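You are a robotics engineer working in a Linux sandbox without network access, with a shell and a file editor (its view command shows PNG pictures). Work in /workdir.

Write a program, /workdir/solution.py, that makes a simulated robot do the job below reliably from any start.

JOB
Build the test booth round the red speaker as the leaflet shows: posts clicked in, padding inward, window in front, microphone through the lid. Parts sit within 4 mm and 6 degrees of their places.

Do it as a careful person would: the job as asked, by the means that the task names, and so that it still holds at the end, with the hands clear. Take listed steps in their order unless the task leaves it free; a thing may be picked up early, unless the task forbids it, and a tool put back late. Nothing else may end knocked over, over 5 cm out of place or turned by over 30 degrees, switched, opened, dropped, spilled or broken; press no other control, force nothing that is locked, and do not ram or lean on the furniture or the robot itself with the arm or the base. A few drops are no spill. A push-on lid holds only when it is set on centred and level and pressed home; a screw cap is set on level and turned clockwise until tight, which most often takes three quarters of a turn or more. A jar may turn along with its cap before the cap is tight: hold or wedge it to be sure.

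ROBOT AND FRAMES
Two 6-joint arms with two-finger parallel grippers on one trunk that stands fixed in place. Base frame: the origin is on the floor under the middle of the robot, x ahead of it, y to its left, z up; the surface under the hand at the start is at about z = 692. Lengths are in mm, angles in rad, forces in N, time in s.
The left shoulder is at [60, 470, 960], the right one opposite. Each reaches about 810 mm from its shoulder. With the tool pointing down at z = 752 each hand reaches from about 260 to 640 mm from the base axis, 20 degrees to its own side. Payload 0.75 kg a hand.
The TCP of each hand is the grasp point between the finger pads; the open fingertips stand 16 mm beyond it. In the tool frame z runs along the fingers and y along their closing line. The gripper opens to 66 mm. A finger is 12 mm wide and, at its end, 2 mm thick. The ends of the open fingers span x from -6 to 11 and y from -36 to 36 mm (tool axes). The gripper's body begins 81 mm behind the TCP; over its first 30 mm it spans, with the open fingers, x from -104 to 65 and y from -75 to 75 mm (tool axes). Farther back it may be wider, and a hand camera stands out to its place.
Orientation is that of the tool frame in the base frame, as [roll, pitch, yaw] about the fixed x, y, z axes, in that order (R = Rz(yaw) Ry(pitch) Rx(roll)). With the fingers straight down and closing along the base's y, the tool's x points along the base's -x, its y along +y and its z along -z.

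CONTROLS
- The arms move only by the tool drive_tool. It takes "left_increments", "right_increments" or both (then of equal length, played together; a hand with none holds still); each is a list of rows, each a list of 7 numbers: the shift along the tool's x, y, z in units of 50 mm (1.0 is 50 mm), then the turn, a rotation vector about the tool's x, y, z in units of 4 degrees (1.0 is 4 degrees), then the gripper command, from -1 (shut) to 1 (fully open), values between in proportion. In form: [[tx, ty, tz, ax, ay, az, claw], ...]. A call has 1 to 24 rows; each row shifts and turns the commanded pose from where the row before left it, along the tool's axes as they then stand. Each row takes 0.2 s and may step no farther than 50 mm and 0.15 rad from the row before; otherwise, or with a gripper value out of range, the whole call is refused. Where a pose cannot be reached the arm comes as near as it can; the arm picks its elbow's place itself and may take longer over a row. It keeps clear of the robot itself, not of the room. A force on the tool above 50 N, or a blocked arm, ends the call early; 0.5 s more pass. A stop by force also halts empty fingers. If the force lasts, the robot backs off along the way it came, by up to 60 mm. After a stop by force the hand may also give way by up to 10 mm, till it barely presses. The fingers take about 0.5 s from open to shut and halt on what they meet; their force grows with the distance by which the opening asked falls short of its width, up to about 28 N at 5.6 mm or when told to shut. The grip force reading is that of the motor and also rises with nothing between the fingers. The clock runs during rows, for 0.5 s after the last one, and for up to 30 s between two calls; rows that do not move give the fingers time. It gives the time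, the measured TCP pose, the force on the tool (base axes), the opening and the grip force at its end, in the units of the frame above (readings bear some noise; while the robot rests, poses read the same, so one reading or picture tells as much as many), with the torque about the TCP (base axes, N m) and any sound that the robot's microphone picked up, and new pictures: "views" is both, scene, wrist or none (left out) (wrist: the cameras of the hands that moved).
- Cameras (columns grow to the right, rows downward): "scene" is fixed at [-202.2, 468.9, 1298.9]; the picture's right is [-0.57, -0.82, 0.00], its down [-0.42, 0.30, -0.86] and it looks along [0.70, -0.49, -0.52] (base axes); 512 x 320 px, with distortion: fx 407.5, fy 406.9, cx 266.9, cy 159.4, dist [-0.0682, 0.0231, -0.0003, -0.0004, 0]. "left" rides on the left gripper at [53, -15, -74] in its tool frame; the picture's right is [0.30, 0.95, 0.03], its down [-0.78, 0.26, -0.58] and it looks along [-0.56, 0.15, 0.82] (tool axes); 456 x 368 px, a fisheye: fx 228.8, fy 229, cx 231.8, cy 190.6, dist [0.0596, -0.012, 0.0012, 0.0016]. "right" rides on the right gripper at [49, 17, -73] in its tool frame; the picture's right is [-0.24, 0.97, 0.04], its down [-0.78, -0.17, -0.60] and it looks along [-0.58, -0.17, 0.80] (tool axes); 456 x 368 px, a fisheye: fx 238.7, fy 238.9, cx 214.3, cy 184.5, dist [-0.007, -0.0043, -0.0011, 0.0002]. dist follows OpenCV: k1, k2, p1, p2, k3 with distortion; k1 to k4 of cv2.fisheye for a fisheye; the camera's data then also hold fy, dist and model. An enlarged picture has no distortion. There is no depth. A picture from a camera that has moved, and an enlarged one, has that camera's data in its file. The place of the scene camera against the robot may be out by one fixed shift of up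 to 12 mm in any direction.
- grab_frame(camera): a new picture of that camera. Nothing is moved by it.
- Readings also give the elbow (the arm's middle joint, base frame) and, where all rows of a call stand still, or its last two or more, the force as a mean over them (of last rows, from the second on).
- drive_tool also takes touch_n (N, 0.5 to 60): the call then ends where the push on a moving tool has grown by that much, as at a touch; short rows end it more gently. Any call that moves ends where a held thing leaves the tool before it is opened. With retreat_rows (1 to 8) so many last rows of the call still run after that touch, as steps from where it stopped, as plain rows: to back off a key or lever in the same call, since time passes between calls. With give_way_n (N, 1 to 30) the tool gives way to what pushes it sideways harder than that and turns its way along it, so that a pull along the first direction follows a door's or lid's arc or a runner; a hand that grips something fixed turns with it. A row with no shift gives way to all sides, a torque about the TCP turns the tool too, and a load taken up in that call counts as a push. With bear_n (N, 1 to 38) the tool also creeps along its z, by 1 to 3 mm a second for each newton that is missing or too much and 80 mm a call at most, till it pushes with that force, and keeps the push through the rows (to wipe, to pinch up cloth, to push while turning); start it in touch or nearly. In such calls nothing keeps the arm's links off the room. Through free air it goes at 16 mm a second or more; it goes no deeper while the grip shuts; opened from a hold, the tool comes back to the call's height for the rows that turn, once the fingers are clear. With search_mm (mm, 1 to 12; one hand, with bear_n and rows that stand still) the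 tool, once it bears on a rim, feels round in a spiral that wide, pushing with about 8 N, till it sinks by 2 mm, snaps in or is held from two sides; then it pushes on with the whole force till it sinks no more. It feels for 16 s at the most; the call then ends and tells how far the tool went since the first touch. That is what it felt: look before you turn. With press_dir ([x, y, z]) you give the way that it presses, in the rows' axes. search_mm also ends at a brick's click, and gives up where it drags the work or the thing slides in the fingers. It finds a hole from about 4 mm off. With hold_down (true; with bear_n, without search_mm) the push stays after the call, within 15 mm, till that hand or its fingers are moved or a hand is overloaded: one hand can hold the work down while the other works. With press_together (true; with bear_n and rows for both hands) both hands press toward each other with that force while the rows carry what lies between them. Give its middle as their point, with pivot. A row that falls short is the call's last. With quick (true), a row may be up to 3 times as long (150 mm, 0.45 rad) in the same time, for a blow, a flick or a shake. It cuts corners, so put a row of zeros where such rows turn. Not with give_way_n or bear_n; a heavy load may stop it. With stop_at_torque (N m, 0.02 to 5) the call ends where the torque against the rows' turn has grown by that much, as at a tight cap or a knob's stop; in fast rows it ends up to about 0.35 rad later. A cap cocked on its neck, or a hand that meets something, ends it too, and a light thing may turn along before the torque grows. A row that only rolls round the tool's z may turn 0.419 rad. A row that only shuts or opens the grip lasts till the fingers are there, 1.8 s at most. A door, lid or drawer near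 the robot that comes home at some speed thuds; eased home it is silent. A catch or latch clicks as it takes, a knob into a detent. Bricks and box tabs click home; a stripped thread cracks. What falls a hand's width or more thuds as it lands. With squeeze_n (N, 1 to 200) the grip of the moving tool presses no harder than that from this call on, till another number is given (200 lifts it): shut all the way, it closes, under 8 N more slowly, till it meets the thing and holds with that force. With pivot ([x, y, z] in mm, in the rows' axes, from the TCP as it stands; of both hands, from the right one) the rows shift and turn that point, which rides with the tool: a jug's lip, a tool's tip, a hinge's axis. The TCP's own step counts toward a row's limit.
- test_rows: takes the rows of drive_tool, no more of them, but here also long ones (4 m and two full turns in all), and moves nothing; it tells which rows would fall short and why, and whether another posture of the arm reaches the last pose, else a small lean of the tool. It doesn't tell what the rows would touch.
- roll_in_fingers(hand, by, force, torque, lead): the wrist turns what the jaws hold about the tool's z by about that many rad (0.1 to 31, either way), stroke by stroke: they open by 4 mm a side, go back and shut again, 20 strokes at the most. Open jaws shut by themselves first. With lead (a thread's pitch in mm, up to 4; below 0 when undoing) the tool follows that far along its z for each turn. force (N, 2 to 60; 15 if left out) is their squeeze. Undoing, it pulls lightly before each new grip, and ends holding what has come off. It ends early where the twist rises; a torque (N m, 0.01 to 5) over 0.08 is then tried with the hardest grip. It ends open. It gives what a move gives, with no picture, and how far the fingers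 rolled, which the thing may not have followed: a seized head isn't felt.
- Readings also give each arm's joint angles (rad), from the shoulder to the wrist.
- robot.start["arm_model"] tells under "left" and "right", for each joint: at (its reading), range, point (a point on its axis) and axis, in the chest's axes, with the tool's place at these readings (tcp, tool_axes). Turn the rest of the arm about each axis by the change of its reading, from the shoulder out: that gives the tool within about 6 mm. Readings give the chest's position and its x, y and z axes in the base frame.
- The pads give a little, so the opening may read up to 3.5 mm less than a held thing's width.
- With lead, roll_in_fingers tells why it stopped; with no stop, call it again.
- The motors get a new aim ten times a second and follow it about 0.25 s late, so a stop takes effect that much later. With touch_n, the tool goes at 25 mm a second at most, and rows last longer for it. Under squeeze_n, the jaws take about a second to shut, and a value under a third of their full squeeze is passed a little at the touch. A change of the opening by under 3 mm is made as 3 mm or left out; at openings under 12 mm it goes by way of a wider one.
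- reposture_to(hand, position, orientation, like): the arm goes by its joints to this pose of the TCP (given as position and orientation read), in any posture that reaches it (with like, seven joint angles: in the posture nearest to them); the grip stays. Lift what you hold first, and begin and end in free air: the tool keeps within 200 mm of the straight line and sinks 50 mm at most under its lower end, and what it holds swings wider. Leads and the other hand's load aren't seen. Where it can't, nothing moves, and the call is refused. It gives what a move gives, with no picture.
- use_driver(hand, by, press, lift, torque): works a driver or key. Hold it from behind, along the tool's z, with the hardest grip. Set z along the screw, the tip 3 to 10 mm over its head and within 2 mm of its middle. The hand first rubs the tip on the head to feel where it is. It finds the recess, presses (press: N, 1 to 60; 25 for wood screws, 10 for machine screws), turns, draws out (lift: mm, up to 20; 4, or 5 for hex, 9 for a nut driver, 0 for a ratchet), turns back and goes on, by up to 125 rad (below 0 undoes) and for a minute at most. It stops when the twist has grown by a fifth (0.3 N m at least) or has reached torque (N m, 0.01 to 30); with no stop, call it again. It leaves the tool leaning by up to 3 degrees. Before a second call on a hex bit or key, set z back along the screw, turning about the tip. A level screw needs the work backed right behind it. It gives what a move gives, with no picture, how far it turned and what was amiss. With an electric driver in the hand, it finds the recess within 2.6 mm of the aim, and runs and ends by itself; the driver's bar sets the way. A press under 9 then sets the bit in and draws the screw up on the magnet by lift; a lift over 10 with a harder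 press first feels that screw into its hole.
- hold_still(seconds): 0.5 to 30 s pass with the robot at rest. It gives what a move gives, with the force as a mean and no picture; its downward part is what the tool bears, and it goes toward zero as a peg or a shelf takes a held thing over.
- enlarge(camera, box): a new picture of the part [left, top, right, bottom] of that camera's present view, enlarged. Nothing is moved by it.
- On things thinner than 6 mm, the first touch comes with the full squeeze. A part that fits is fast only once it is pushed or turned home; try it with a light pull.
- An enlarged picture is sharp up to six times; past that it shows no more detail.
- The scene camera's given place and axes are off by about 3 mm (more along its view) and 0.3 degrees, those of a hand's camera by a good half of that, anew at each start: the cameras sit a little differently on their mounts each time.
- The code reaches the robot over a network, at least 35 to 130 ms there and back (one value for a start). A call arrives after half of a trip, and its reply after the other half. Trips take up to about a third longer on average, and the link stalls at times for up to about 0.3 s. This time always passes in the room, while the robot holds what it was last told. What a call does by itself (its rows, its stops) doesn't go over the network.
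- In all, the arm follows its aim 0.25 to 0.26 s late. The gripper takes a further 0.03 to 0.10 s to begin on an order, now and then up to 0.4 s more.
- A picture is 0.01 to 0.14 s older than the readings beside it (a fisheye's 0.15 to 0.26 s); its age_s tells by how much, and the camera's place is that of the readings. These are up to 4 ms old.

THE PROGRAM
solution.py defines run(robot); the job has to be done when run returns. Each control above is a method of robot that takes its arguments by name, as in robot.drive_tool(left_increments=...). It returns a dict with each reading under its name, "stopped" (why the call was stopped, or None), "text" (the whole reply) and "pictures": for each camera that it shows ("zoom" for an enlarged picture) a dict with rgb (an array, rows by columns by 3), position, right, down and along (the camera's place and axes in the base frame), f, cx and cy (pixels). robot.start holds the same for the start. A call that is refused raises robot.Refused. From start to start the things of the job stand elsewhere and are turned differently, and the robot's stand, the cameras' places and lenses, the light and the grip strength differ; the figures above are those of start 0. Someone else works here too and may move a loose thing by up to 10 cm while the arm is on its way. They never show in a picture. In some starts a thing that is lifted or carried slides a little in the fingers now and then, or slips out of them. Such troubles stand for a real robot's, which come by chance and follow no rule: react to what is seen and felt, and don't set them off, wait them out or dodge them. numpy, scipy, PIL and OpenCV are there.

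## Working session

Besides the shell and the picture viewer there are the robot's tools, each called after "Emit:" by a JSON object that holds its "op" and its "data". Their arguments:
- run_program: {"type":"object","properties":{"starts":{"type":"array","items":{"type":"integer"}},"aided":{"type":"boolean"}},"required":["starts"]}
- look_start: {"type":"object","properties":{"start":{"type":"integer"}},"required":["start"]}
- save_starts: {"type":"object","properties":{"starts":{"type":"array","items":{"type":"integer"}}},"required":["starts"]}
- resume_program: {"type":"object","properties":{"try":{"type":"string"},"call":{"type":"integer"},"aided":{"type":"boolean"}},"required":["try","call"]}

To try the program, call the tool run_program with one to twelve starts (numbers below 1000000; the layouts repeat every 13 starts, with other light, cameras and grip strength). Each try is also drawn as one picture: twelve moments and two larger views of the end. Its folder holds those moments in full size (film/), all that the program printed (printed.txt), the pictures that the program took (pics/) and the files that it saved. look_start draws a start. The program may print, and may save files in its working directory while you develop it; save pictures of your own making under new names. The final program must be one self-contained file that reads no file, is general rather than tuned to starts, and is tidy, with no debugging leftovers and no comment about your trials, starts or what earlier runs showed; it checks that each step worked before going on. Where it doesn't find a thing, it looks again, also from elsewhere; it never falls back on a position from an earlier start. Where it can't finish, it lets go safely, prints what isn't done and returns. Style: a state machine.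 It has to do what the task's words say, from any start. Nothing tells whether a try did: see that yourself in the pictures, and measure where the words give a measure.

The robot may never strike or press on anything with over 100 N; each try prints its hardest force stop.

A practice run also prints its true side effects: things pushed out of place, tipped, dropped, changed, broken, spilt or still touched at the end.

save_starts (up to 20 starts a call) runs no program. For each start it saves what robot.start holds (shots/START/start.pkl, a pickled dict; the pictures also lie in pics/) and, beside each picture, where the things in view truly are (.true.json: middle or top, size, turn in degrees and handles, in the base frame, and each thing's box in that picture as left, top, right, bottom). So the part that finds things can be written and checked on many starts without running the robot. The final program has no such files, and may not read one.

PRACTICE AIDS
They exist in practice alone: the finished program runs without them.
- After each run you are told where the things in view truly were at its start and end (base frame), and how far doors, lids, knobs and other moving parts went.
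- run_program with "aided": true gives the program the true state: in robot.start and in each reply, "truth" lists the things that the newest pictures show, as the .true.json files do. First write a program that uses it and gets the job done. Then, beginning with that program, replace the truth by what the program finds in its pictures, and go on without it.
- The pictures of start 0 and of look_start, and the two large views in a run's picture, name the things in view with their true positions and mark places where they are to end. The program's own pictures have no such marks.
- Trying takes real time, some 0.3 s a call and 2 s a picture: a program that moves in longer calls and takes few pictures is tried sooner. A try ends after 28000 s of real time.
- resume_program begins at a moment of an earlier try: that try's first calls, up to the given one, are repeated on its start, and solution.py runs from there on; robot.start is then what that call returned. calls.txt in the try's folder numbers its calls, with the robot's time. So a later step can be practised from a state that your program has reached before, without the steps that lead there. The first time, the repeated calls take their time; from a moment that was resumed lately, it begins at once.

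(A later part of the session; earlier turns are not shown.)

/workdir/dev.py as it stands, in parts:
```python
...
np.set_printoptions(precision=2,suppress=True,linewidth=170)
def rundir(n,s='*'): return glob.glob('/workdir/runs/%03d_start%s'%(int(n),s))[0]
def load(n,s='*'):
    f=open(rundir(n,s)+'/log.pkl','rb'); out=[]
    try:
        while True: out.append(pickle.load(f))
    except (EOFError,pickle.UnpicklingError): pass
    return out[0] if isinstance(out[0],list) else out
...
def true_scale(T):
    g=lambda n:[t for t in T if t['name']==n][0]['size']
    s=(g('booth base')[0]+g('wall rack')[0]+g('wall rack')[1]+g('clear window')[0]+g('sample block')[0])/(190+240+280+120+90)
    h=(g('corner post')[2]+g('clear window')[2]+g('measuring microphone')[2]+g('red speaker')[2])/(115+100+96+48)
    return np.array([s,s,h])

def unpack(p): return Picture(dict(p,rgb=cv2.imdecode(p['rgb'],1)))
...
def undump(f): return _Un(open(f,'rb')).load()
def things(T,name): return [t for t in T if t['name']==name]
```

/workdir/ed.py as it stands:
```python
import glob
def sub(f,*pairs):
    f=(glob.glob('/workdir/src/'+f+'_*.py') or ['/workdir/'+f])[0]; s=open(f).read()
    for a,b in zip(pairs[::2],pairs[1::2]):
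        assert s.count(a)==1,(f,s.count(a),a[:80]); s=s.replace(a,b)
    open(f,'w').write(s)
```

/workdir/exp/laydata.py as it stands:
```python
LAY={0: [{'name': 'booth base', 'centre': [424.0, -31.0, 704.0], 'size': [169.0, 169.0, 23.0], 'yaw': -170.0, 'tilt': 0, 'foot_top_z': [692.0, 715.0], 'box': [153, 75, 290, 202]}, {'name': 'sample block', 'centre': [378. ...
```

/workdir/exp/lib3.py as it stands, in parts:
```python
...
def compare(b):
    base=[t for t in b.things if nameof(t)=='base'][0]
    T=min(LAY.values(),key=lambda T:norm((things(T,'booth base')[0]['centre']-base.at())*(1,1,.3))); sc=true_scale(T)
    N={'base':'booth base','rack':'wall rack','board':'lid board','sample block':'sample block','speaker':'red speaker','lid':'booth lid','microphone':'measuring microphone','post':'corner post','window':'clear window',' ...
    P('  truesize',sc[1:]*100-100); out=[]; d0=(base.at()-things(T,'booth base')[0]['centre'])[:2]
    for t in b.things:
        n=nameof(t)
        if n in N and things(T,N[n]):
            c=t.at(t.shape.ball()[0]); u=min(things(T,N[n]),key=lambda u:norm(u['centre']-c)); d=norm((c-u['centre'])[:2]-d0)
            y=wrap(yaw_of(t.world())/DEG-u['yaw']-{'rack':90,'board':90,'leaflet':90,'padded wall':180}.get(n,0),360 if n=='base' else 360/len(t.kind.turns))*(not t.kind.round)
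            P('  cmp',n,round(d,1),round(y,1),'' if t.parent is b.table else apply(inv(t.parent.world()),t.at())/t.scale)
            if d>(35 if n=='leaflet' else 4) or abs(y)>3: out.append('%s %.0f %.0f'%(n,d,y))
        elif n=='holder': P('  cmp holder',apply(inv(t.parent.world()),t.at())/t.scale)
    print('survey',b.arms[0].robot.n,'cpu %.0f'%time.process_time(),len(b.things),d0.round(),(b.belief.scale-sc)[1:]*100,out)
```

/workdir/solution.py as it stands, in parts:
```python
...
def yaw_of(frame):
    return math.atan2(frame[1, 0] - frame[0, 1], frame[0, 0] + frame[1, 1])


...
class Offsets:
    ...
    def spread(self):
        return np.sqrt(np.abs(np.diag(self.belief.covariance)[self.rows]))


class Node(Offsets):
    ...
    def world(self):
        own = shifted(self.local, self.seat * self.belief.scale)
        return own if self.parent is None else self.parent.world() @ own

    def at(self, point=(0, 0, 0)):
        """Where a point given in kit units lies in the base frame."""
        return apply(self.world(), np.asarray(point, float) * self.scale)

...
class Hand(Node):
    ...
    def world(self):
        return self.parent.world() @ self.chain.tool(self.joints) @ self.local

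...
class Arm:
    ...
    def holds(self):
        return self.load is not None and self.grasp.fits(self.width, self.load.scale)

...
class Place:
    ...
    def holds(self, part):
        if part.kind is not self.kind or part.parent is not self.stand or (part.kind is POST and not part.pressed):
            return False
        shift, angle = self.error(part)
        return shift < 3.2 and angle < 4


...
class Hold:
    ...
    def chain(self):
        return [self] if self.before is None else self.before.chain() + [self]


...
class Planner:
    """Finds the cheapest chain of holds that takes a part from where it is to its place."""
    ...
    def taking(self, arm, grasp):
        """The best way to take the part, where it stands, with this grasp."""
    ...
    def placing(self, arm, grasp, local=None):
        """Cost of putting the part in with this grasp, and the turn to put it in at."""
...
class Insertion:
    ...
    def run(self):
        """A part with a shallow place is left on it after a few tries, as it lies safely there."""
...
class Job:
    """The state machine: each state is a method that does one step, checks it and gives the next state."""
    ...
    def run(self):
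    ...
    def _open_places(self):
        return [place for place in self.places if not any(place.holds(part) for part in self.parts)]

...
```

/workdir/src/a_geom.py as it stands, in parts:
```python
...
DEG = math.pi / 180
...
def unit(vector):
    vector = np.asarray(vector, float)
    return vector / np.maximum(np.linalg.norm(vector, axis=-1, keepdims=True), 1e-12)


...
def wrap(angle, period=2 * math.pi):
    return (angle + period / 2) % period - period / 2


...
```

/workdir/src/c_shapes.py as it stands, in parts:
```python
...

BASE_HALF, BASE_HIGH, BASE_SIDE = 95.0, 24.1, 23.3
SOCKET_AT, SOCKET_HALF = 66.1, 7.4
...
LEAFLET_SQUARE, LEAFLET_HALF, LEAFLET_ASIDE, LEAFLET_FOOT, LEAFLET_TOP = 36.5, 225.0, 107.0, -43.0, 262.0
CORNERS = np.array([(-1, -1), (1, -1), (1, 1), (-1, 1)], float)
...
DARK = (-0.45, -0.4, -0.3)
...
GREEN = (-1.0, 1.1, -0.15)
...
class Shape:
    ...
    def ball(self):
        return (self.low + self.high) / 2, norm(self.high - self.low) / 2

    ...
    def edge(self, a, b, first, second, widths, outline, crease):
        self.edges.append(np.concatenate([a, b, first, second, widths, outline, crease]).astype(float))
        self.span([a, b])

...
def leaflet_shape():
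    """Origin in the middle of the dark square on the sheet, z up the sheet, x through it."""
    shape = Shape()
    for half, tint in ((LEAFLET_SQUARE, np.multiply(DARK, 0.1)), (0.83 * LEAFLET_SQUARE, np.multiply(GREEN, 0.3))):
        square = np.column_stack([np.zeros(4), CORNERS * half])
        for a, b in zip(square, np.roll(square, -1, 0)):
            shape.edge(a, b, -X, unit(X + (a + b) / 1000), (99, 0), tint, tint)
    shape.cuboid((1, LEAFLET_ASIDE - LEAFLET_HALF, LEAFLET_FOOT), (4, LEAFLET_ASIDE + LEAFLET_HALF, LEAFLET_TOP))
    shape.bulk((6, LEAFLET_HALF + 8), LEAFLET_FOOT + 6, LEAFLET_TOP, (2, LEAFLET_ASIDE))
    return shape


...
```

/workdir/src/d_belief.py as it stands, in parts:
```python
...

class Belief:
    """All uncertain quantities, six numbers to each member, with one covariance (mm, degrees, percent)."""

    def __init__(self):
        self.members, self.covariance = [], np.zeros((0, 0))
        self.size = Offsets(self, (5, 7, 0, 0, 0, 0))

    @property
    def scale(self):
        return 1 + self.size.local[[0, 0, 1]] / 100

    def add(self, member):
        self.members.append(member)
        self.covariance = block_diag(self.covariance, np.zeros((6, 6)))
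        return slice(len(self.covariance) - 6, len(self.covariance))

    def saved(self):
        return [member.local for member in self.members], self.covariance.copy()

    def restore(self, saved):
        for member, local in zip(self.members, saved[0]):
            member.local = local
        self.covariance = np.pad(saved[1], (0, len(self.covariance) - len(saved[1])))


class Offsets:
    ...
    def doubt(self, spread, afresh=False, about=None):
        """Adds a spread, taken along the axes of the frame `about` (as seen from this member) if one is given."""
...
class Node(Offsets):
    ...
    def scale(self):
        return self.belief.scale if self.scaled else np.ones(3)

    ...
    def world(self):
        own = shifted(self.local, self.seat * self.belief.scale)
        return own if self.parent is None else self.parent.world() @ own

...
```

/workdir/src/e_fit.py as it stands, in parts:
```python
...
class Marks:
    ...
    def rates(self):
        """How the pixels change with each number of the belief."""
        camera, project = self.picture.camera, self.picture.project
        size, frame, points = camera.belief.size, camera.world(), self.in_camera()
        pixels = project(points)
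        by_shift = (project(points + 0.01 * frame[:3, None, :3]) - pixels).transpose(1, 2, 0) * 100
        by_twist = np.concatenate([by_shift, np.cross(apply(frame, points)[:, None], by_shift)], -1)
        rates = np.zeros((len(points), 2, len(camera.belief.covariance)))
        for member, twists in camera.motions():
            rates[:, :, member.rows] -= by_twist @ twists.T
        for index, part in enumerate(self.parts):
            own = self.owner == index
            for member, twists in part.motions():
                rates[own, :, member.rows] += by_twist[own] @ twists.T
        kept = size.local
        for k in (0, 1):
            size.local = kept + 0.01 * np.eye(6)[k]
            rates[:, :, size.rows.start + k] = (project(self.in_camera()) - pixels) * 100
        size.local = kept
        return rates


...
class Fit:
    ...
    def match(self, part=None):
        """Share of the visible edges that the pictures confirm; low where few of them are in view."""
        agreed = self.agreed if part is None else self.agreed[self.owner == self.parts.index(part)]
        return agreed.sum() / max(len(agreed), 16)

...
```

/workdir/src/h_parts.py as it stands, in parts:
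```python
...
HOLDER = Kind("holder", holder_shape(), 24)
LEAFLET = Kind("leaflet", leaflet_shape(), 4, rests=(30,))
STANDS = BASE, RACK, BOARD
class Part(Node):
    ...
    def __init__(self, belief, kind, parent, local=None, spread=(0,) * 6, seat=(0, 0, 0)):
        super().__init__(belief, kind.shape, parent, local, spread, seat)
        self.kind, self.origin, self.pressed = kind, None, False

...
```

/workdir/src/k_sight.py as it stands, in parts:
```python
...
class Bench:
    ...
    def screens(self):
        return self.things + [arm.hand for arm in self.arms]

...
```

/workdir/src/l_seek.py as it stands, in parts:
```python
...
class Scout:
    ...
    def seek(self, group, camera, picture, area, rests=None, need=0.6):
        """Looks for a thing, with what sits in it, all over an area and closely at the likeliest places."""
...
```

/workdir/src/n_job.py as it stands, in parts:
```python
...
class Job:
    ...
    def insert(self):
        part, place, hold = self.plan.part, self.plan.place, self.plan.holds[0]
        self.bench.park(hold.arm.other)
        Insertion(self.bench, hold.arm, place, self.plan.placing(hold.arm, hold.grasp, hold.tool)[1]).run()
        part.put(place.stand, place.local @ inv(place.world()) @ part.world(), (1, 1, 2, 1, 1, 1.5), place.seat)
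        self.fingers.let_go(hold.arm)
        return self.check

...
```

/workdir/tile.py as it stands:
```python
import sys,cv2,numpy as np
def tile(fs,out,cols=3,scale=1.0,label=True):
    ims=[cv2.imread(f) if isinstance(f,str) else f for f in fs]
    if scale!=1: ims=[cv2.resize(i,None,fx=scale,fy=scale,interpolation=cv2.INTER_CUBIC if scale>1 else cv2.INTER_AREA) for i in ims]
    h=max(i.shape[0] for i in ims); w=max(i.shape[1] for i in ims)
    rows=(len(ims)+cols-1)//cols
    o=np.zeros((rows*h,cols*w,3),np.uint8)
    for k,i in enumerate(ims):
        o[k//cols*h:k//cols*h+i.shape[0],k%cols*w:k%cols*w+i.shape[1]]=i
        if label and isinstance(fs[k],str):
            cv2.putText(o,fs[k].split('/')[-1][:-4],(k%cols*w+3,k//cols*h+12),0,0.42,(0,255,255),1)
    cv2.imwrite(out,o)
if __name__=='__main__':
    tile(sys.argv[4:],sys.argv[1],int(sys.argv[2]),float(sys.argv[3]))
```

View /workdir/v/a.png

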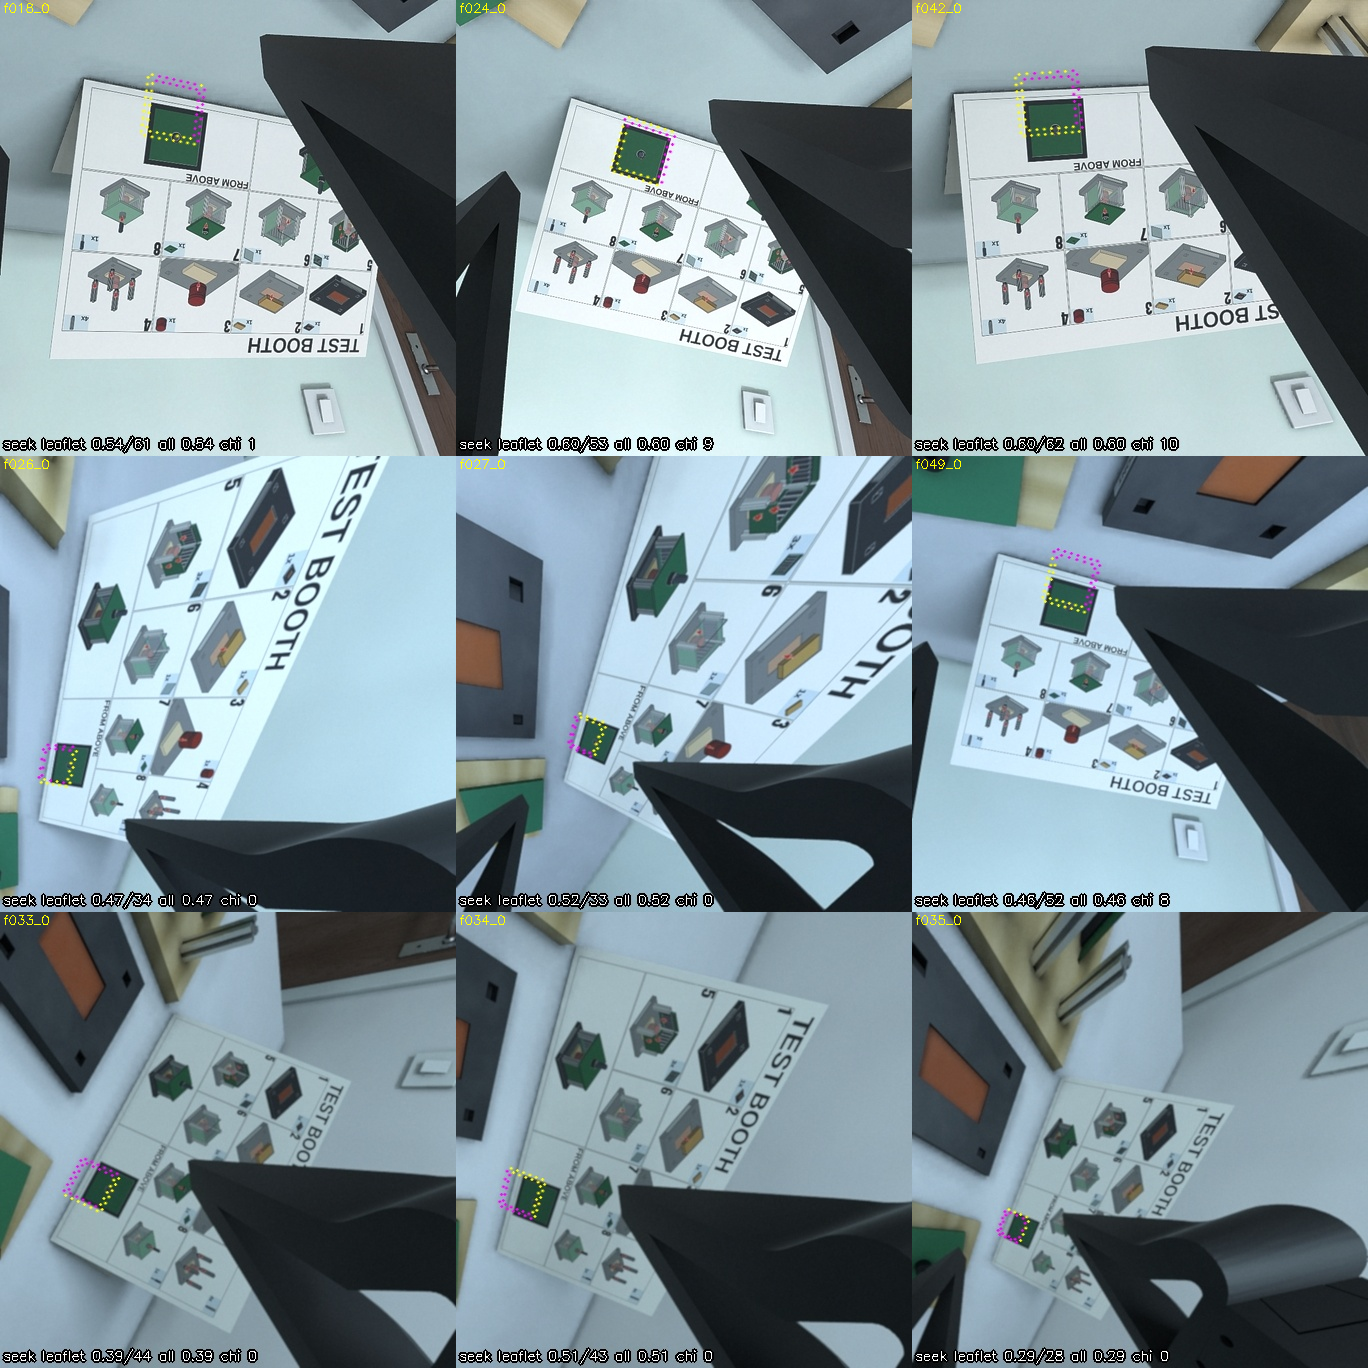

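```bash
cd /workdir && cat > /tmp/a.py <<'E'
import sys; sys.path.insert(0,'/workdir')
from dev import *
for k,T in LAY.items():
    l=things(T,'test booth leaflet')[0]; b=things(T,'booth base')[0]; sc=true_scale(T)
    r=things(T,'wall rack')[0]; bo=things(T,'lid board')[0]
    print(k,sc[1:].round(3),l['size'],(np.array(l['size'])/sc).round(),l['yaw'],np.subtract(l['centre'],b['centre']),'base',b['centre'],b['yaw'],'rack',r['centre'][:2],r['yaw'],'board',bo['centre'][:2],bo['yaw'])
E
python3 /tmp/a.py; grep -v 'fit.* ok' runs/020_start29/dbg.txt | grep -v -e seen -e peck -e down -e press -e grasp | cut -c1-160 | tail -62
```

```text
0 [0.89 0.94] [401.0, 184.0, 242.0] [450. 206. 257.] -79.0 [267.  -9. 109.] base [424.0, -31.0, 704.0] -170.0 rack [400.0, 205.0] -78.0 board [462.0, -308.0] -78.0
1 [0.92 0.93] [402.0, 185.0, 244.0] [437. 201. 263.] -102.0 [244. -42. 110.] base [413.0, -289.0, 722.0] -42.0 rack [459.0, -22.0] -100.0 board [304.0, -513.0] -106.0
  seek 31 FAILED seek leaflet 0.29/21 all 0.29 chi 1 [ -0.  -0. 696.] 0 0.5s call 149
  seek 32 FAILED seek leaflet 0.53/38 all 0.53 chi 1 [ -0.  -0. 696.] 0 0.4s call 152
  seek 33 found seek leaflet 0.64/50 all 0.64 chi 2 [ 674. -143.  729.] 0 0.5s call 155
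  seek 35 found seek rack 1.00/89 all 0.89 chi 6 [465. 249. 718.] 16 1.9s call 162
  greens [-0.26  0.21  0.3   0.33]
  contrast padded wall 0.4181525588964671 0.47855441570281987
  contrast padded wall 0.5924926082359873 0.6122950553894043
  contrast padded wall 0.7093486983015213 0.5843607664108277
  contrast padded wall 0.5885210456145108 0.5468230247497559
  contrast padded wall 0.6919215360217115 0.5955387592315675
  contrast padded wall 0.7648774852122826 0.5875508546829225
  seek 40 found seek board 0.74/130 all 0.74 chi 2 [ 458. -252.  703.] -6 0.6s call 176
  seek 42 found seek lid 0.97/124 all 0.97 chi 0 [ 503. -266.  704.] -12 0.2s call 181
  seek 43 found seek speaker 0.94/51 all 0.94 chi 4 [ 392. -154.  704.] -13 0.1s call 182
  seek 44 found seek microphone 0.80/100 all 0.80 chi 11 [ 355. -339.  705.] -14 0.3s call 188
  seek 45 found seek sample block 0.99/79 all 0.99 chi 1 [ 384. -240.  703.] -85 1.5s call 190
  seek 50 found seek holder 0.88/72 all 0.88 chi 0 [ 366. -321.  703.] -13 0.2s call 198
  contrast base 0.8157270251165614 0.021927070617675782
  contrast base 0.6602340517499815 0.004235196113586426
  truesize [-11.09 -10.03]
  cmp base 0.0 0.2 
  cmp leaflet 12.8 -2.6 
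  cmp rack 0.1 0.4 
  cmp post 1.5 0.6 [-99.97 -74.26  -0.78]
  cmp post 1.0 6.3 [-34.12 -74.26  -0.48]
  cmp post 0.4 0.1 [ 32.1  -75.19   0.15]
  cmp post 0.6 3.3 [ 98.44 -75.22   0.04]
  cmp window 0.5 0.4 [-99.95  50.6  -21.1 ]
  cmp padded wall 0.8 0.3 [-33.72  50.23 -21.21]
  cmp padded wall 0.3 0.3 [ 32.29  50.1  -21.83]
  cmp padded wall 0.9 0.3 [ 98.42  49.99 -22.04]
  cmp board 0.7 -0.5 
  cmp lid 0.2 -0.5 [52.08 -9.73 -0.28]
  cmp speaker 0.6 0.0 [-87.05 102.75   1.1 ]
  cmp microphone 1.1 0.0 [-106.52 -111.45    3.64]
  cmp sample block 0.1 -0.1 [-86.21   4.12  -1.  ]
  cmp holder [-95.22 -88.98  -0.29]
== sample block [ 0.  0. -5.] call 205 4.6 R30@[-12.  10.] [-11.48 -12.43]
 then 2.7 R30@[-12.  10.]
 final [1.17 0.43] [ 0.88 -0.25  0.73]
== speaker [0.  0.  9.8] call 243 0.6 R30@[ 0. 32.] [-11.25 -12.97]
 then 0.4 R30@[ 0. 32.]
 final [2.47 0.26] [-0.65  0.29  2.37]
== post [ 66.1 -66.1   0. ] call 295 0.7 L30@[ 0. 72.] [-10.99 -13.  ]
 then 0.5 L30@[ 0. 72.]
  call 332 heard snap stopped None
 final [0.56 0.22] [ 0.4  -0.05  0.38]
== post [-66.1  66.1   0. ] call 340 0.5 L30@[ 0. 72.] [-10.99 -12.32]
 then 0.4 L30@[ 0. 72.]
  call 422 heard snap stopped None
 final [2.37 0.45] [ 0.27 -0.11  2.35]
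== post [66.1 66.1  0. ] call 430 0.0 L0@[ 0. 72.] [-10.92 -11.43]
 then 0.0 L0@[ 0. 72.]
  call 462 heard snap stopped None
 final [2.23 0.37] [ 0.19 -0.45  2.18]
SETBACK there is no way to bring the post to its place 471
SETBACK there is no way to bring the post to its place 486
SETBACK there is no way to bring the post to its place 497
SETBACK there is no way to bring the post to its place 507
SETBACK there is no way to bring the post to its place 517
SETBACK there is no way to bring the post to its place 527
SETBACK there is no way to bring the post to its place 538Traceback (most recent call last):
  File "/tmp/a.py", line 4, in <module>
    l=things(T,'test booth leaflet')[0]; b=things(T,'booth base')[0]; sc=true_scale(T)
      ~~~~~~~~~~~~~~~~~~~~~~~~~~~~~~^^^
IndexError: list index out of range
```

```bash
cd /workdir && sed -i "s/l=things(T,'test booth leaflet')\[0\]/l=(things(T,'test booth leaflet')+things(T,'booth base'))[0]/" /tmp/a.py; python3 /tmp/a.py; grep -A70 '== post \[-66.1  66.1' runs/020_start29/dbg.txt | cut -c1-140 | grep -v 'fit.* ok' | head -60
```

```text
0 [0.89 0.94] [401.0, 184.0, 242.0] [450. 206. 257.] -79.0 [267.  -9. 109.] base [424.0, -31.0, 704.0] -170.0 rack [400.0, 205.0] -78.0 board [462.0, -308.0] -78.0
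1 [0.92 0.93] [402.0, 185.0, 244.0] [437. 201. 263.] -102.0 [244. -42. 110.] base [413.0, -289.0, 722.0] -42.0 rack [459.0, -22.0] -100.0 board [304.0, -513.0] -106.0
2 [0.92 0.94] [176.0, 176.0, 23.0] [190. 190.  24.] 12.0 [0. 0. 0.] base [494.0, -63.0, 717.0] 12.0 rack [473.0, 226.0] -83.0 board [530.0, -302.0] -78.0
3 [0.89 0.9 ] [390.0, 179.0, 238.0] [439. 201. 265.] -87.0 [216. -60. 109.] base [515.0, 8.0, 706.0] 81.0 rack [461.0, 249.0] -74.0 board [456.0, -252.0] -96.0
4 [1.02 1.01] [430.0, 197.0, 259.0] [421. 193. 255.] -81.0 [354.  97. 117.] base [421.0, -214.0, 755.0] -7.0 rack [447.0, 77.0] -83.0 board [496.0, -481.0] -98.0
5 [0.92 1.02] [175.0, 175.0, 25.0] [190. 190.  25.] -177.0 [0. 0. 0.] base [523.0, -84.0, 789.0] -177.0 rack [540.0, 174.0] -99.0 board [464.0, -353.0] -98.0
6 [0.9  1.07] [409.0, 187.0, 277.0] [455. 208. 259.] -78.0 [343. -31. 126.] base [467.0, -157.0, 820.0] 18.0 rack [464.0, 101.0] -70.0 board [515.0, -380.0] -80.0
== post [-66.1  66.1   0. ] call 340 0.5 L30@[ 0. 72.] [-10.99 -12.32]
   grasp [ 0.44 -0.25  0.04]
 then 0.4 L30@[ 0. 72.]
   seen [-0.5  3.  24.9  0.   0.2 -0.2] [24.92 24.87 24.91 24.86]
   peck (0, 0) 4 [-1.7 -0.8 11.9 -0.2  0.3 -0.3] 11.4 [ 0.8 -0.9  5.3]
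   peck (0, 0) 7 [-2.7 -2.2 11.8 -0.5  0.3 -0. ] 11.4 [-9.1 13.4  6.6]
   seen [-2.6 -1.3 11.9 -0.3  0.4 -0.1] [11.9  11.77 11.99 11.87]
   seen [ 1.   0.4 21.5  0.  -0.4  0.1] [21.46 21.59 21.45 21.58]
   peck (0, 0) 4 [-2.1 -1.7 12.6 -0.5  0.4 -0.3] 11.4 [ 2.6 -6.   8.1]
   peck (0, 0) 7 [-2.4 -2.  12.6 -0.5  0.3 -0.1] 11.4 [-7.7 12.6  7.8]
   seen [-2.3 -1.5 12.  -0.1  0.3 -0.2] [12.04 11.96 12.06 11.98]
   seen [-0.4 -1.1 24.5 -0.1  0.2  0.4] [24.56 24.48 24.57 24.5 ]
   peck (0, 0) 4 [-2.3 -2.1 12.2 -0.6  0.5 -0.2] 11.4 [ 2.1 -4.4  5.4]
   peck (0, 0) 7 [-4.6 -3.7 12.  -0.8  0.8 -0.4] 11.4 [ 1.6 -4.2  5.3]
   seen [-3.7 -3.5 11.7 -0.7  0.7 -0.5] [11.72 11.52 11.95 11.75]
   seen [-1.  -0.6 25.3  0.1  0.2 -0.1] [25.38 25.33 25.36 25.31]
   peck [0.7 0. ] 4 [-0.7 -1.6 11.1 -0.5  0.2 -0.1] 11.4 [ 2.2 -4.5  5.5]
   peck [0.7 0. ] 7 [-0.7 -1.7 11.1 -0.4  0.2 -0.1] 11.4 [-7.4 11.9  7.1]
   seen [-1.4 -2.6 11.7 -0.5  0.2 -0.2] [11.68 11.61 11.84 11.77]
   seen [ 1.  -0.  22.6 -0.1 -0.   0.1] [22.57 22.57 22.6  22.6 ]
   peck [0.22 0.67] 4 [-1.5 -0.7 12.  -0.4  0.3 -0.3] 11.4 [-3.9  8.7  4.2]
   peck [0.22 0.67] 7 [-2.1 -1.2 12.2 -0.5  0.5 -0.3] 11.4 [-4.1  7.6  7.1]
   seen [-2.  -0.9 11.9 -0.1  0.4 -0.5] [11.98 11.85 12.01 11.88]
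   seen [ 0.8  0.9 22.9  0.1 -0.1 -0.2] [22.86 22.88 22.83 22.85]
   peck [-0.57  0.41] 4 [ 0.6  0.6  7.6  0.1 -0.4  0.1] 11.4 [-6.4 12.4  2.1]
   seen [ 0.   0.3  7.5  0.1 -0.4 -0. ] [7.43 7.56 7.4  7.54]
   down [ 0.3 -0.6  1.8 -0.3 -0.1 -0.2] [-7.9 10.1  6.6]
   press 6 [ 0.2 -0.6  1.8 -0.3 -0.1 -0.1] [0.5 0.1 9.9] False
   press 14 [ 0.3 -0.7  1.7 -0.3 -0.1  0.2] [-3.4  4.3 16.6] False
   press 22 [ 0.5 -0.7  1.6 -0.2 -0.1  0.2] [-4.   7.8 23.7] False
  call 422 heard snap stopped None
   press 30 [ 0.9 -1.   0.6 -0.1 -0.1  0.3] [-7.  12.9 30.5] True
 final [2.37 0.45] [ 0.27 -0.11  2.35]
== post [66.1 66.1  0. ] call 430 0.0 L0@[ 0. 72.] [-10.92 -11.43]
   grasp [-0.5  -0.1  -0.34]
 then 0.0 L0@[ 0. 72.]
   seen [ 0.5 -0.6 24.   0.1 -0.3  0.2] [24.1  24.06 24.01 23.97]
   peck (0, 0) 4 [ 0.6  1.   6.9  0.2  0.1 -0.1] 11.6 [-6.3  5.   1.9]Traceback (most recent call last):
  File "/tmp/a.py", line 5, in <module>
    r=things(T,'wall rack')[0]; bo=things(T,'lid board')[0]
                                   ~~~~~~~~~~~~~~~~~~~~~^^^
IndexError: list index out of range
```

```bash
cd /workdir && cp solution.py old/sol_020.py && cat > replay.py <<'E'
# replay.py SOLUTION RUN START : replays logged replies; returns namespace
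import pickle,glob,os,sys,cv2,numpy as np,types
class End(BaseException): pass
class Rep:
    class Refused(Exception): pass
    def __init__(s,d,stop=None):
        f=open(d+'/log.pkl','rb'); s.L=[]
        try:
            while True: s.L.append(pickle.load(f))
        except (EOFError,pickle.UnpicklingError): pass
        s.start=s.un(s.L[0][2]); s.i=1; s.n=0; s.stop=stop
    def un(s,r): return dict(r,pictures={c:dict(p,rgb=cv2.imdecode(p['rgb'],1)) for c,p in r['pictures'].items()})
    def __getattr__(s,n):
        def g(**k):
            if s.i>=len(s.L) or s.n==s.stop: raise End()
            a,b,r=s.L[s.i]; s.i+=1
            if a=='note': raise s.Refused(r[2])
            assert a==n,(a,n,s.n); s.n+=1; s.args=b; return s.un(r)
        return g
def prepare(sol,run,start,stop=None,edits=()):
    d=glob.glob('/workdir/runs/%03d_start%s'%(run,start))[0]; src=open('/workdir/'+sol).read()
    for a,b in zip(edits[::2],edits[1::2]):
        assert a in src,a; src=src.replace(a,b)
    os.makedirs('/tmp/rp',exist_ok=True); os.chdir('/tmp/rp')
    m=types.ModuleType('sol'); sys.modules['sol']=m; exec(compile(src,sol,'exec'),m.__dict__); m.dump=lambda *a:None
    return m,Rep(d,stop)
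def go(m,r):
    job=m.Job(r)
    try: job.run()
    except End: pass
    return job
E
cat > /tmp/a.py <<'E'
import sys; sys.path.insert(0,'/workdir')
from replay import *
m,r=prepare('old/sol_020.py',20,29,471,("'call',self.arms[0].robot.n)\n    return ok\nBench","'call',self.arms[0].robot.n,self.belief.size.local[:2],self.belief.size.spread()[:2])\n    return ok\nBench"))
job=go(m,r)
pl=job._open_places()[0]; print(pl.world()[:3,3],m.yaw_of(pl.world())/m.DEG)
for part in job.parts:
    if part.kind is m.POST and not any(p.holds(part) for p in job.places):
        print(part.at())
        p=m.Planner(job.arms,job.bench.things,part,pl)
        for arm in job.arms:
            print(arm.side,'take',sorted(round(p.taking(arm,g).cost,1) for g in p.grasps)[:4],'place',sorted(round(p.placing(arm,g)[0],1) for g in p.grasps)[:4], arm.hand.offsets.local)
print(job.arms[0].chain.__dict__)
E
python3 /tmp/a.py; grep -e fit -e seek /tmp/rp/dbg.txt | awk '{print}' | sed -e 's/\[[^]]*\] \[[^]]*\] call/call/' | sed -n 12,75p | cut -c1-110
```

```text
Setback: the base is nowhere to be seen
Setback: the base is nowhere to be seen
  seek 12 FAILED seek base none [  0.   0. 676.] 0 1.3s call 90
  seek 13 FAILED seek base 0.36/224 all 0.36 chi 16 [  0.   0. 676.] 0 1.6s call 98
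  seek 14 found seek base 1.00/209 all 1.00 chi 34 [540. -20. 735.] 77 1.7s call 106
  fit 15 ok base 1.00/136 all 1.00 chi 3 call 108 [-11.48 -12.76] [1.03 2.62]
  fit 16 ok base 0.99/145 all 0.99 chi 4 call 111 [-10.94 -13.99] [0.68 1.88]
  fit 17 ok base 1.00/282 all 1.00 chi 0 call 113 [-10.88 -14.04] [0.56 1.39]
  fit 18 ok base 1.00/221 all 1.00 chi 1 call 115 [-10.76 -13.81] [0.51 1.28]
  fit 19 ok base 0.95/238 all 0.95 chi 6 call 117 [-10.8  -11.08] [0.43 0.98]
  fit 20 ok base 0.99/305 all 0.99 chi 1 call 119 [-10.74 -11.59] [0.42 0.9 ]
  fit 21 ok base 0.99/332 all 0.99 chi 1 call 121 [-10.71 -11.62] [0.39 0.79]
  fit 22 ok base 1.00/233 all 1.00 chi 1 call 124 [-10.74 -11.9 ] [0.39 0.75]
  fit 23 ok base 0.99/150 all 0.99 chi 11 call 128 [-10.62 -11.81] [0.38 0.75]
  fit 24 ok base 0.78/134 all 0.78 chi 4 call 130 [-10.78 -12.03] [0.37 0.73]
  fit 25 ok base 0.93/279 all 0.93 chi 2 call 134 [-10.89 -12.37] [0.35 0.71]
  fit 26 ok base 0.96/238 all 0.96 chi 2 call 136 [-10.84 -12.54] [0.34 0.69]
  fit 27 ok base 1.00/211 all 1.00 chi 1 call 139 [-10.84 -12.66] [0.33 0.65]
  fit 28 ok base 0.93/274 all 0.93 chi 1 call 141 [-10.87 -12.87] [0.32 0.64]
  fit 29 ok base 1.00/233 all 1.00 chi 1 call 143 [-10.92 -13.16] [0.31 0.63]
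  fit 30 ok base 0.94/287 all 0.94 chi 0 call 145 [-10.96 -13.16] [0.3  0.63]
  seek 31 FAILED seek leaflet 0.29/21 all 0.29 chi 1 [ -0.  -0. 696.] 0 0.6s call 149
  seek 32 FAILED seek leaflet 0.53/38 all 0.53 chi 1 [ -0.  -0. 696.] 0 0.6s call 152
  seek 33 found seek leaflet 0.64/50 all 0.64 chi 2 [ 674. -143.  729.] 0 0.6s call 155
  fit 34 ok leaflet 0.62/37 all 0.62 chi 2 call 157 [-10.99 -15.52] [0.36 1.42]
  seek 35 found seek rack 1.00/89 all 0.89 chi 6 [465. 249. 718.] 16 2.2s call 162
  fit 36 ok rack 0.92/87 all 0.83 chi 7 call 164 [-10.96 -15.58] [0.3  0.57]
  fit 37 ok rack 0.93/101 all 0.78 chi 17 call 166 [-11.25 -14.92] [0.28 0.54]
  fit 38 ok padded wall 0.98/93 all 0.91 chi 27 call 168 [-11.64 -14.62] [0.26 0.52]
  fit 39 ok padded wall 1.00/86 all 0.82 chi 21 call 170 [-11.57 -13.49] [0.24 0.44]
  seek 40 found seek board 0.74/130 all 0.74 chi 2 [ 458. -252.  703.] -6 0.8s call 176
  fit 41 ok board 0.88/94 all 0.88 chi 1 call 178 [-11.57 -13.49] [0.24 0.46]
  seek 42 found seek lid 0.97/124 all 0.97 chi 0 [ 503. -266.  704.] -12 0.2s call 181
  seek 43 found seek speaker 0.94/51 all 0.94 chi 4 [ 392. -154.  704.] -13 0.2s call 182
  seek 44 found seek microphone 0.80/100 all 0.80 chi 11 [ 355. -339.  705.] -14 0.5s call 188
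  seek 45 found seek sample block 0.99/79 all 0.99 chi 1 [ 384. -240.  703.] -85 1.8s call 190
  fit 46 ok lid 0.94/179 all 0.94 chi 1 call 192 [-11.52 -12.84] [0.23 0.43]
  fit 47 ok speaker 0.64/89 all 0.64 chi 1 call 193 [-11.52 -12.85] [0.23 0.45]
  fit 48 ok microphone 0.90/102 all 0.90 chi 15 call 194 [-11.56 -12.27] [0.23 0.45]
  fit 49 ok sample block 1.00/104 all 1.00 chi 3 call 195 [-11.56 -12.24] [0.23 0.47]
  seek 50 found seek holder 0.87/84 all 0.87 chi 0 [ 366. -321.  703.] -13 0.2s call 198Traceback (most recent call last):
  File "/tmp/a.py", line 4, in <module>
    job=go(m,r)
  File "/workdir/replay.py", line 29, in go
    try: job.run()
         ~~~~~~~^^
  File "old/sol_020.py", line 2083, in run
    state = state()
  File "old/sol_020.py", line 2096, in survey
    self.base = self.scout.survey()
                ~~~~~~~~~~~~~~~~~^^
  File "old/sol_020.py", line 1888, in survey
    self.find_board(area_round(base.at() - Y * 270, 215))
    ~~~~~~~~~~~~~~~^^^^^^^^^^^^^^^^^^^^^^^^^^^^^^^^^^^^^^
  File "old/sol_020.py", line 1881, in find_board
    self.track_down([[Part(self.belief, HOLDER, board)]], area, looks=3)
    ~~~~~~~~~~~~~~~^^^^^^^^^^^^^^^^^^^^^^^^^^^^^^^^^^^^^^^^^^^^^^^^^^^^^
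  File "old/sol_020.py", line 1730, in track_down
    camera = self.look(points, np.clip(wide, 240, 340) * np.array((1, 1.4)), unit(Z - 0.4 * X))
  File "old/sol_020.py", line 1711, in look
    bench.vantage(arm, points, distances, liking)
    ~~~~~~~~~~~~~^^^^^^^^^^^^^^^^^^^^^^^^^^^^^^^^
  File "old/sol_020.py", line 1542, in vantage
    return self.travel(arm, max(views, key=worth)[0])
           ~~~~~~~~~~~^^^^^^^^^^^^^^^^^^^^^^^^^^^^^^^
  File "old/sol_020.py", line 1497, in travel
    arm.follow(path)
    ~~~~~~~~~~^^^^^^
  File "old/sol_020.py", line 982, in follow
    self._drive(aims)
    ~~~~~~~~~~~^^^^^^
  File "old/sol_020.py", line 957, in _drive
    self._call(self.robot.drive_tool, **{self.side + "_increments": rows[k:k + 24]}, **options)
    ~~~~~~~~~~^^^^^^^^^^^^^^^^^^^^^^^^^^^^^^^^^^^^^^^^^^^^^^^^^^^^^^^^^^^^^^^^^^^^^^^^^^^^^^^^^
  File "old/sol_020.py", line 938, in _call
    reply = control(**arguments)
  File "/workdir/replay.py", line 18, in g
    assert a==n,(a,n,s.n); s.n+=1; s.args=b; return s.un(r)
           ^^^^
AssertionError: ('enlarge', 'drive_tool', 199)
```

```bash
cd /workdir && grep -n 'scaled' src/*.py | cut -c1-150; for s in 26 28 29 30 32 34 36 37 38; do echo -n "$s: "; grep calibrated runs/020_start$s/dbg.txt | cut -c13-| tr '\n' ' '; python3 -c "
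from dev import *
try: print(true_scale(LAY[$s%13])[1:]*100-100)
except: print()"; done
```

```text
src/b_picture.py:38:        """Change of log colour along columns and rows, scaled so that a sharp step gives its height."""
src/d_belief.py:58:    def __init__(self, belief, shape=None, parent=None, local=None, spread=(0,) * 6, seat=(0, 0, 0), scaled=True):
src/d_belief.py:60:        self.shape, self.scaled = shape, scaled
src/d_belief.py:66:        return self.belief.scale if self.scaled else np.ones(3)
src/g_arm.py:23:        super().__init__(belief, hand_shape(OPEN), stand, scaled=False)
src/k_sight.py:33:        self.fog = Node(self.belief, parent=self.table, scaled=False)
src/k_sight.py:34:        trunk = Node(self.belief, trunk_shape(left.chain.shoulder, right.chain.shoulder), scaled=False)
26:  [-11.45 -10.14]  [-11.2   -8.82] [-10.87  -5.85]
28:  [-7.44 -6.46]  [-7.49 -6.96]  [-7.46 -8.02]  [-7.88 -9.2 ]  [-7.69 -8.71]  [-7.61 -7.2 ]  [-7.46 10.52]  [-7.91 -7.17]  [-7.74 -7.23] [-7.61 -5.85]
29:  [-10.96 -13.16] [-11.09 -10.03]
30:  [ 1.95 -1.06]  [ 2.01 -0.1 ]  [ 1.7  -1.44]  [ 1.85 -1.34]  [ 1.97 -0.92]  [2.05 0.29]  [2.02 0.25]  [ 1.76 -0.51]  [1.97 0.21]  [ 2.01 -0.73] [2.07 1.39]
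32:  [-10.11   4.75]  [-10.15   3.98]  [-10.3    5.15]  [-10.31   5.94]  [-10.46   2.97]  [-10.33   5.04]  [-10.32   5.79]  [-10.46   3.96]  [-10.21   5.62]  [-10.47   4.19] [-10.11   6.96]
34: [-11.09  -5.01]
36:  [1.72 8.28]  [1.49 7.81]  [1.76 9.52]  [ 1.38 10.22]  [ 1.79 10.29]  [1.43 8.99]  [1.76 7.94]  [ 1.48 10.78]  [ 1.72 10.17] [ 2.07 11.7 ]
37:  [-9.15 -1.71]  [-8.93 -0.97]  [-8.67  0.48]  [-8.98 -0.29]  [-9.12 -1.56]  [-9.02 -0.32]  [-8.98 -0.71]  [-9.3  -0.82]  [-8.92 -0.71]  [-9.26 -2.31] [-9.13 -0.56]
38:  [ 0.08 -4.66]  [-0.08 -3.45]  [ 0.   -2.52]  [ 0.11 -1.38]  [ 0.12 -3.52]  [ 0.14 -2.32]  [-0.1  -2.64]  [ 0.13 -2.46]  [-0.07 -2.54]  [-0.04 -1.95] [ 0.   -0.84]
```

```bash
cd /workdir && cat > /tmp/e.py <<'E'
import sys; sys.path.insert(0,'/workdir')
from ed import sub
sub('c','95.0, 24.1, 23.3','95.0, 24.1, 22.8',
'''    for half, tint in ((LEAFLET_SQUARE, np.multiply(DARK, 0.1)), (0.83 * LEAFLET_SQUARE, np.multiply(GREEN, 0.3))):
        square = np.column_stack([np.zeros(4), CORNERS * half])
        for a, b in zip(square, np.roll(square, -1, 0)):
            shape.edge(a, b, -X, unit(X + (a + b) / 1000), (99, 0), tint, tint)
''','''    square, tint = np.column_stack([np.zeros(4), CORNERS * LEAFLET_SQUARE]), np.multiply(DARK, 0.08)
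    for a, b in zip(square, np.roll(square, -1, 0)):
        shape.edge(a, b, -X, unit(X + (a + b) / 1000), (99, 0), tint, tint)
''')
sub('d','''class Belief:''','''# Which of the size factors stretch a thing's x, y and z.
KIT, PAPER, FIXED = [0, 0, 1], [2, 2, 3], [5, 5, 5]


class Belief:''','(5, 7, 0, 0, 0, 0))','''(5, 7, 4, 5, 0, 0))
        self.size.local = np.array([-4.0, 0, -5, -3, 0, 0])''','local[[0, 0, 1]]','local[KIT]',
'scaled=True):','factors=KIT):','self.shape, self.scaled = shape, scaled','self.shape, self.factors = shape, factors',
'return self.belief.scale if self.scaled else np.ones(3)','return 1 + self.belief.size.local[self.factors] / 100',
'self.seat * self.belief.scale','self.seat * self.scale')
sub('e','for k in (0, 1):','for k in {factor for part in self.parts for factor in part.factors}:')
sub('g','scaled=False','factors=FIXED')
sub('k','parent=self.table, scaled=False','parent=self.table, factors=FIXED','shoulder), scaled=False','shoulder), factors=FIXED',
'return self.things + [arm.hand for arm in self.arms]','return [thing for thing in self.things if thing is not self.table] + [arm.hand for arm in self.arms]')
sub('h','parent, local, spread, seat)\n','parent, local, spread, seat, PAPER if kind is LEAFLET else KIT)\n','rests=(30,)','rests=(29,)')
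E
python3 /tmp/e.py
cat > exp/sw2.py <<'E'
import sys,re; sys.path.insert(0,'/workdir')
import dev
from dev import *
run,what=20,sys.argv[1]
for st in sys.argv[2:]:
    d=rundir(run,st); L=[x for x in load(run,st) if x[0]!='note']; T=LAY[int(st)%13]; out=[]
    for k,n in re.findall(r'seek (\d+) \w+ seek %s.*call (\d+)'%what,open(d+'/dbg.txt').read())[:12]:
        sc,group,pic,area,rests=undump(d+'/s%03d.pkl'%int(k)); pic.rgb=pic.rgb.astype(np.float32)
        for m in sc.belief.members:
            if hasattr(m,'scaled'): m.factors=KIT if m.scaled else FIXED
        if what=='leaflet': group[0].factors=PAPER; group[0].shape=LEAFLET.shape; sc.belief.size.doubt((0,0,4,5,0,0)); sc.belief.size.local=sc.belief.size.local+(0,0,-5,-3,0,0)
        else: sc.belief.size.local=np.array([-4.,0,0,0,0,0])
        if L[int(n)][0]!='enlarge': out.append('-'); continue
        class Cam:
            node=pic.camera
            def close_up(*a): p=unpack(L[int(n)][2]['pictures']['zoom']); p.camera=pic.camera; return p
        ok=sc.seek(group,Cam(),pic,area,rests,need=.6 if what=='leaflet' else .75); f=sc.bench.fit; g=group[0]
        t=things(T,{'leaflet':'test booth leaflet','base':'booth base'}[what])
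        out.append('%.2f'%f.match()+(' %s %d %s'%((g.at(g.shape.ball()[0])-t[0]['centre']).round().astype(int),wrap(yaw_of(g.world())/DEG-t[0]['yaw'],90),(g.scale[1:]*100-100).round().astype(int)) if ok and t else ''))
    print(st,(np.array(t[0]['size'])[[0,2]]/(4.4,2.62)-100).round() if t else '',' | '.join(out))
E
python3 exp/sw2.py leaflet 26 28 30 & python3 exp/sw2.py leaflet 32 36 37 38; wait
```

```text
26 [-9. -8.] 0.44 | 0.38 | 0.44 | 0.45 | 0.44 | 0.44 | 0.44 | 0.43 | 0.44 | 0.44 | 0.68 [-27   2  14] 0 [-5 -2] | 0.43
28  0.38 | 0.44 | 0.50 | 0.50 | 0.50 | 0.45 | 0.45 | 0.62 | 0.38 | 0.38 | 0.71 | 0.38
30 [-2. -1.] 0.88 [-18 -13  15] 2 [-11   7] | 0.31 | 0.56 | 0.50 | 0.44 | 0.69 [-5 -6 -6] 2 [-5 -9] | 0.86 [-16 -13  15] 0 [-10   6] | 0.75 [-11 -10   3] -1 [-8 -2] | 0.81 [ -1  -1 -10] 1 [ -6 -11] | 0.44 | 0.38 | 0.38
32 [-7.  6.] 0.38 | 0.50 | 0.38 | 0.50 | 0.44 | 0.50 | 0.38 | 0.52 | 0.44 | 0.50 | 0.44 | 0.44
36 [-0. 10.] 0.50 | 0.50 | 0.38 | 0.25 | 0.50 | 0.50 | 0.50 | 0.50 | 0.25 | 0.50 | 0.52 | 0.38
37  0.44 | 0.38 | 0.43 | 0.44 | 0.61 | 0.50 | 0.69 | 0.71 | 0.50 | 0.50 | 0.44 | 0.44
38 [-2. -1.] 0.38 | 0.12 | 0.38 | 0.50 | 0.87 [-22  -6  14] 0 [-10   7] | 0.38 | 0.86 [-19  -7  14] 0 [-10   7] | 0.38 | 0.38 | 0.50 | 0.71 [-19   0  -4] -1 [-6 -8] | 0.56
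```

```bash
cd /workdir && python3 -c "
from ed import sub
sub('c','unit(X + (a + b) / 1000)','unit(a + b)')"
python3 exp/sw2.py leaflet 26 28 30 & python3 exp/sw2.py leaflet 32 36 37 38; wait;  python3 exp/sw2.py base 26 28 29 & python3 exp/sw2.py base 34 36; wait
```

```text
26 [-9. -8.] 0.88 [-22   2   2] 1 [ -8 -10] | 0.62 [-39   9  11] 8 [-5 -3] | 0.96 [-16   1  -1] -3 [ -9 -11] | 0.90 [-28   3   2] 5 [ -8 -11] | 1.00 [-21   2   0] 1 [ -9 -11] | 0.88 [-34   7   4] 8 [-7 -8] | 0.50 | 1.00 [-20   1   1] 1 [ -9 -11] | 0.88 [-22   2   2] 2 [ -8 -10] | 0.56 | 1.00 [-17   1   0] 1 [ -9 -12] | 1.00 [-15   3   0] -1 [ -9 -11]
28  0.75 | 0.69 | 1.00 | 1.00 | 1.00 | 1.00 | 1.00 | 1.00 | 0.75 | 0.75 | 1.00 | 0.75
30 [-2. -1.] 1.00 [-14   2   1] 0 [-2 -5] | 0.44 | 0.88 [-17  -3   1] 1 [-3 -5] | 0.88 [-15  -3   1] 1 [-2 -4] | 0.50 | 0.75 [-6 -7  1] -2 [-4 -4] | 1.00 [-15   1   1] 0 [-2 -5] | 1.00 [-14   0   0] 0 [-2 -5] | 1.00 [-14  -2  -1] 1 [-3 -5] | 0.69 [-15  -4   0] 1 [-4 -4] | 0.75 [-14  -4   0] 1 [-3 -4] | 0.50
32 [-7.  6.] 0.75 [ -9  -2 -11] 0 [-7 -4] | 1.00 [-3 -3 -8] 0 [-6 -2] | 0.75 [ -9  -3 -10] 1 [-6 -4] | 1.00 [-2  2 -8] 0 [-6 -2] | 0.81 [-5 -3 -9] 0 [-6 -2] | 0.94 [ -7  -2 -10] 0 [-7 -3] | 0.75 [-7 -3 -9] 1 [-6 -3] | 1.00 [-6  3 -7] 0 [-6 -1] | 0.81 [-11  -5  -9] 1 [-6 -3] | 1.00 [-9 -4 -8] 0 [-7 -3] | 0.81 [-10  -6  -8] 1 [-6 -3] | 0.81 [-10  -1  -9] 0 [-6 -3]
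36 [-0. 10.] 1.00 [-10  -1  -8] 0 [-3  0] | 1.00 [-14   2  -8] 0 [-3  0] | 0.81 [-9 -6 -8] 0 [-3  0] | 0.50 | 1.00 [-8  1 -6] 0 [-2  1] | 1.00 [-9  1 -7] 0 [-2  1] | 1.00 [-14   2  -8] 0 [-3  0] | 1.00 [-13   1  -7] 0 [-3  0] | 0.50 | 1.00 [-12   4  -7] 0 [-3  0] | 1.00 [-15   8  -5] 0 [-2  1] | 0.88 [-9 -3 -7] 0 [-3  0]
37  0.81 | 0.75 | 1.00 | 0.75 | 1.00 | 1.00 | 1.00 | 1.00 | 1.00 | 0.88 | 0.88 | 0.81
38 [-2. -1.] 0.69 [-18  -1   0] -1 [-4 -4] | 0.81 [-19   2   0] -1 [-3 -4] | 0.75 [-16   1  -1] -1 [-3 -5] | 1.00 [-18  -1   0] -1 [-4 -4] | 1.00 [-21   5   0] 0 [-2 -4] | 0.75 [-18   1   0] -1 [-3 -4] | 1.00 [-21   5   1] 0 [-2 -4] | 0.75 [-14   1   0] -1 [-4 -4] | 0.75 [-18   1   1] -1 [-4 -4] | 1.00 [-19   0   1] 0 [-4 -3] | 1.00 [-20   7   2] 0 [-2 -4] | 1.00 [-22   5   1] 1 [-3 -4]
34 [-62. -91.] 1.00 [  4  33 -42] 0 [-3  1] | 1.00 [ 23  19 -39] 3 [-3  0] | 0.67 | 0.73 | 0.90 [14 70 30] 4 [-19  -9] | 0.76 [ 101 -206  -75] -8 [-14   0] | 0.91 [-25 -23 -18] -3 [-7 -4] | 0.65 | 0.37 | 0.54 | 0.88 [  3  30 -46] 1 [-2  1] | 0.88 [ -8  -6 -21] 0 [-8 -2]
36 [-56. -90.] 1.00 [-34  -9  56] 3 [-10  -1] | 1.00 [-20  -1  22] 3 [-3  2] | 1.00 [-17   0  26] 3 [-3  4] | 0.97 [-26  -7  47] 2 [-8 -1] | 1.00 [-22 -11  32] 3 [-5 -1] | 0.99 [-34 -14  52] 1 [-10  -2] | 0.85 [-21  26  21] 0 [-6  3] | 0.97 [-11  -8  11] 2 [-1  5] | 0.98 [-19  -8  28] 2 [-5  1] | 0.98 [-24 -14  28] 0 [-7  6] | 0.53 | 0.54
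26 [-62. -91.] 0.98 [ 18  18 -55] -1 [-3  1] | 0.82 [ 19 -34 -27] 2 [-5 -1] | 0.42 | 0.99 [  6  19 -45] 0 [-2  2] | 0.59 | 0.52 | 0.94 [ 31 -42 -31] 0 [-3 -1] | 0.62 | 1.00 [ 28   9 -47] 0 [-2 -2] | 0.39 | 0.86 [  1  38 -56] -1 [-2 -3] | 0.90 [  7 -52 -56] 1 [-2  2]
28 [-60. -91.] 1.00 [  8   2 -10] 0 [-5 -8] | 0.47 | 0.65 | 0.97 [ 13 -10 -17] -1 [-3 -5] | 0.99 [-4 -1 -4] 1 [-6 -1] | 0.61 | 0.94 [ -5   5 -28] 0 [-3  2] | 1.00 [ -1 -12 -16] 0 [-4 -7] | 0.95 [ -4  -7 -14] 0 [-6  0] | 0.98 [ 3 -1 -9] 0 [-6 -3] | 0.98 [ 18  -4 -17] 0 [-3 -6] | 0.43
29 [-62. -92.] 0.59 | 0.98 [ 17 -18 -48] 2 [-4  0] | 0.65 | 1.00 [ 24  28 -32] -1 [-3 -7] | 0.45 | 0.88 [ 35 -16 -32] -3 [-5  2] | 0.34 | 0.71 | 0.51 | 0.69 | 0.99 [ 41  30 -36] 0 [-2 -4] | 0.55
```

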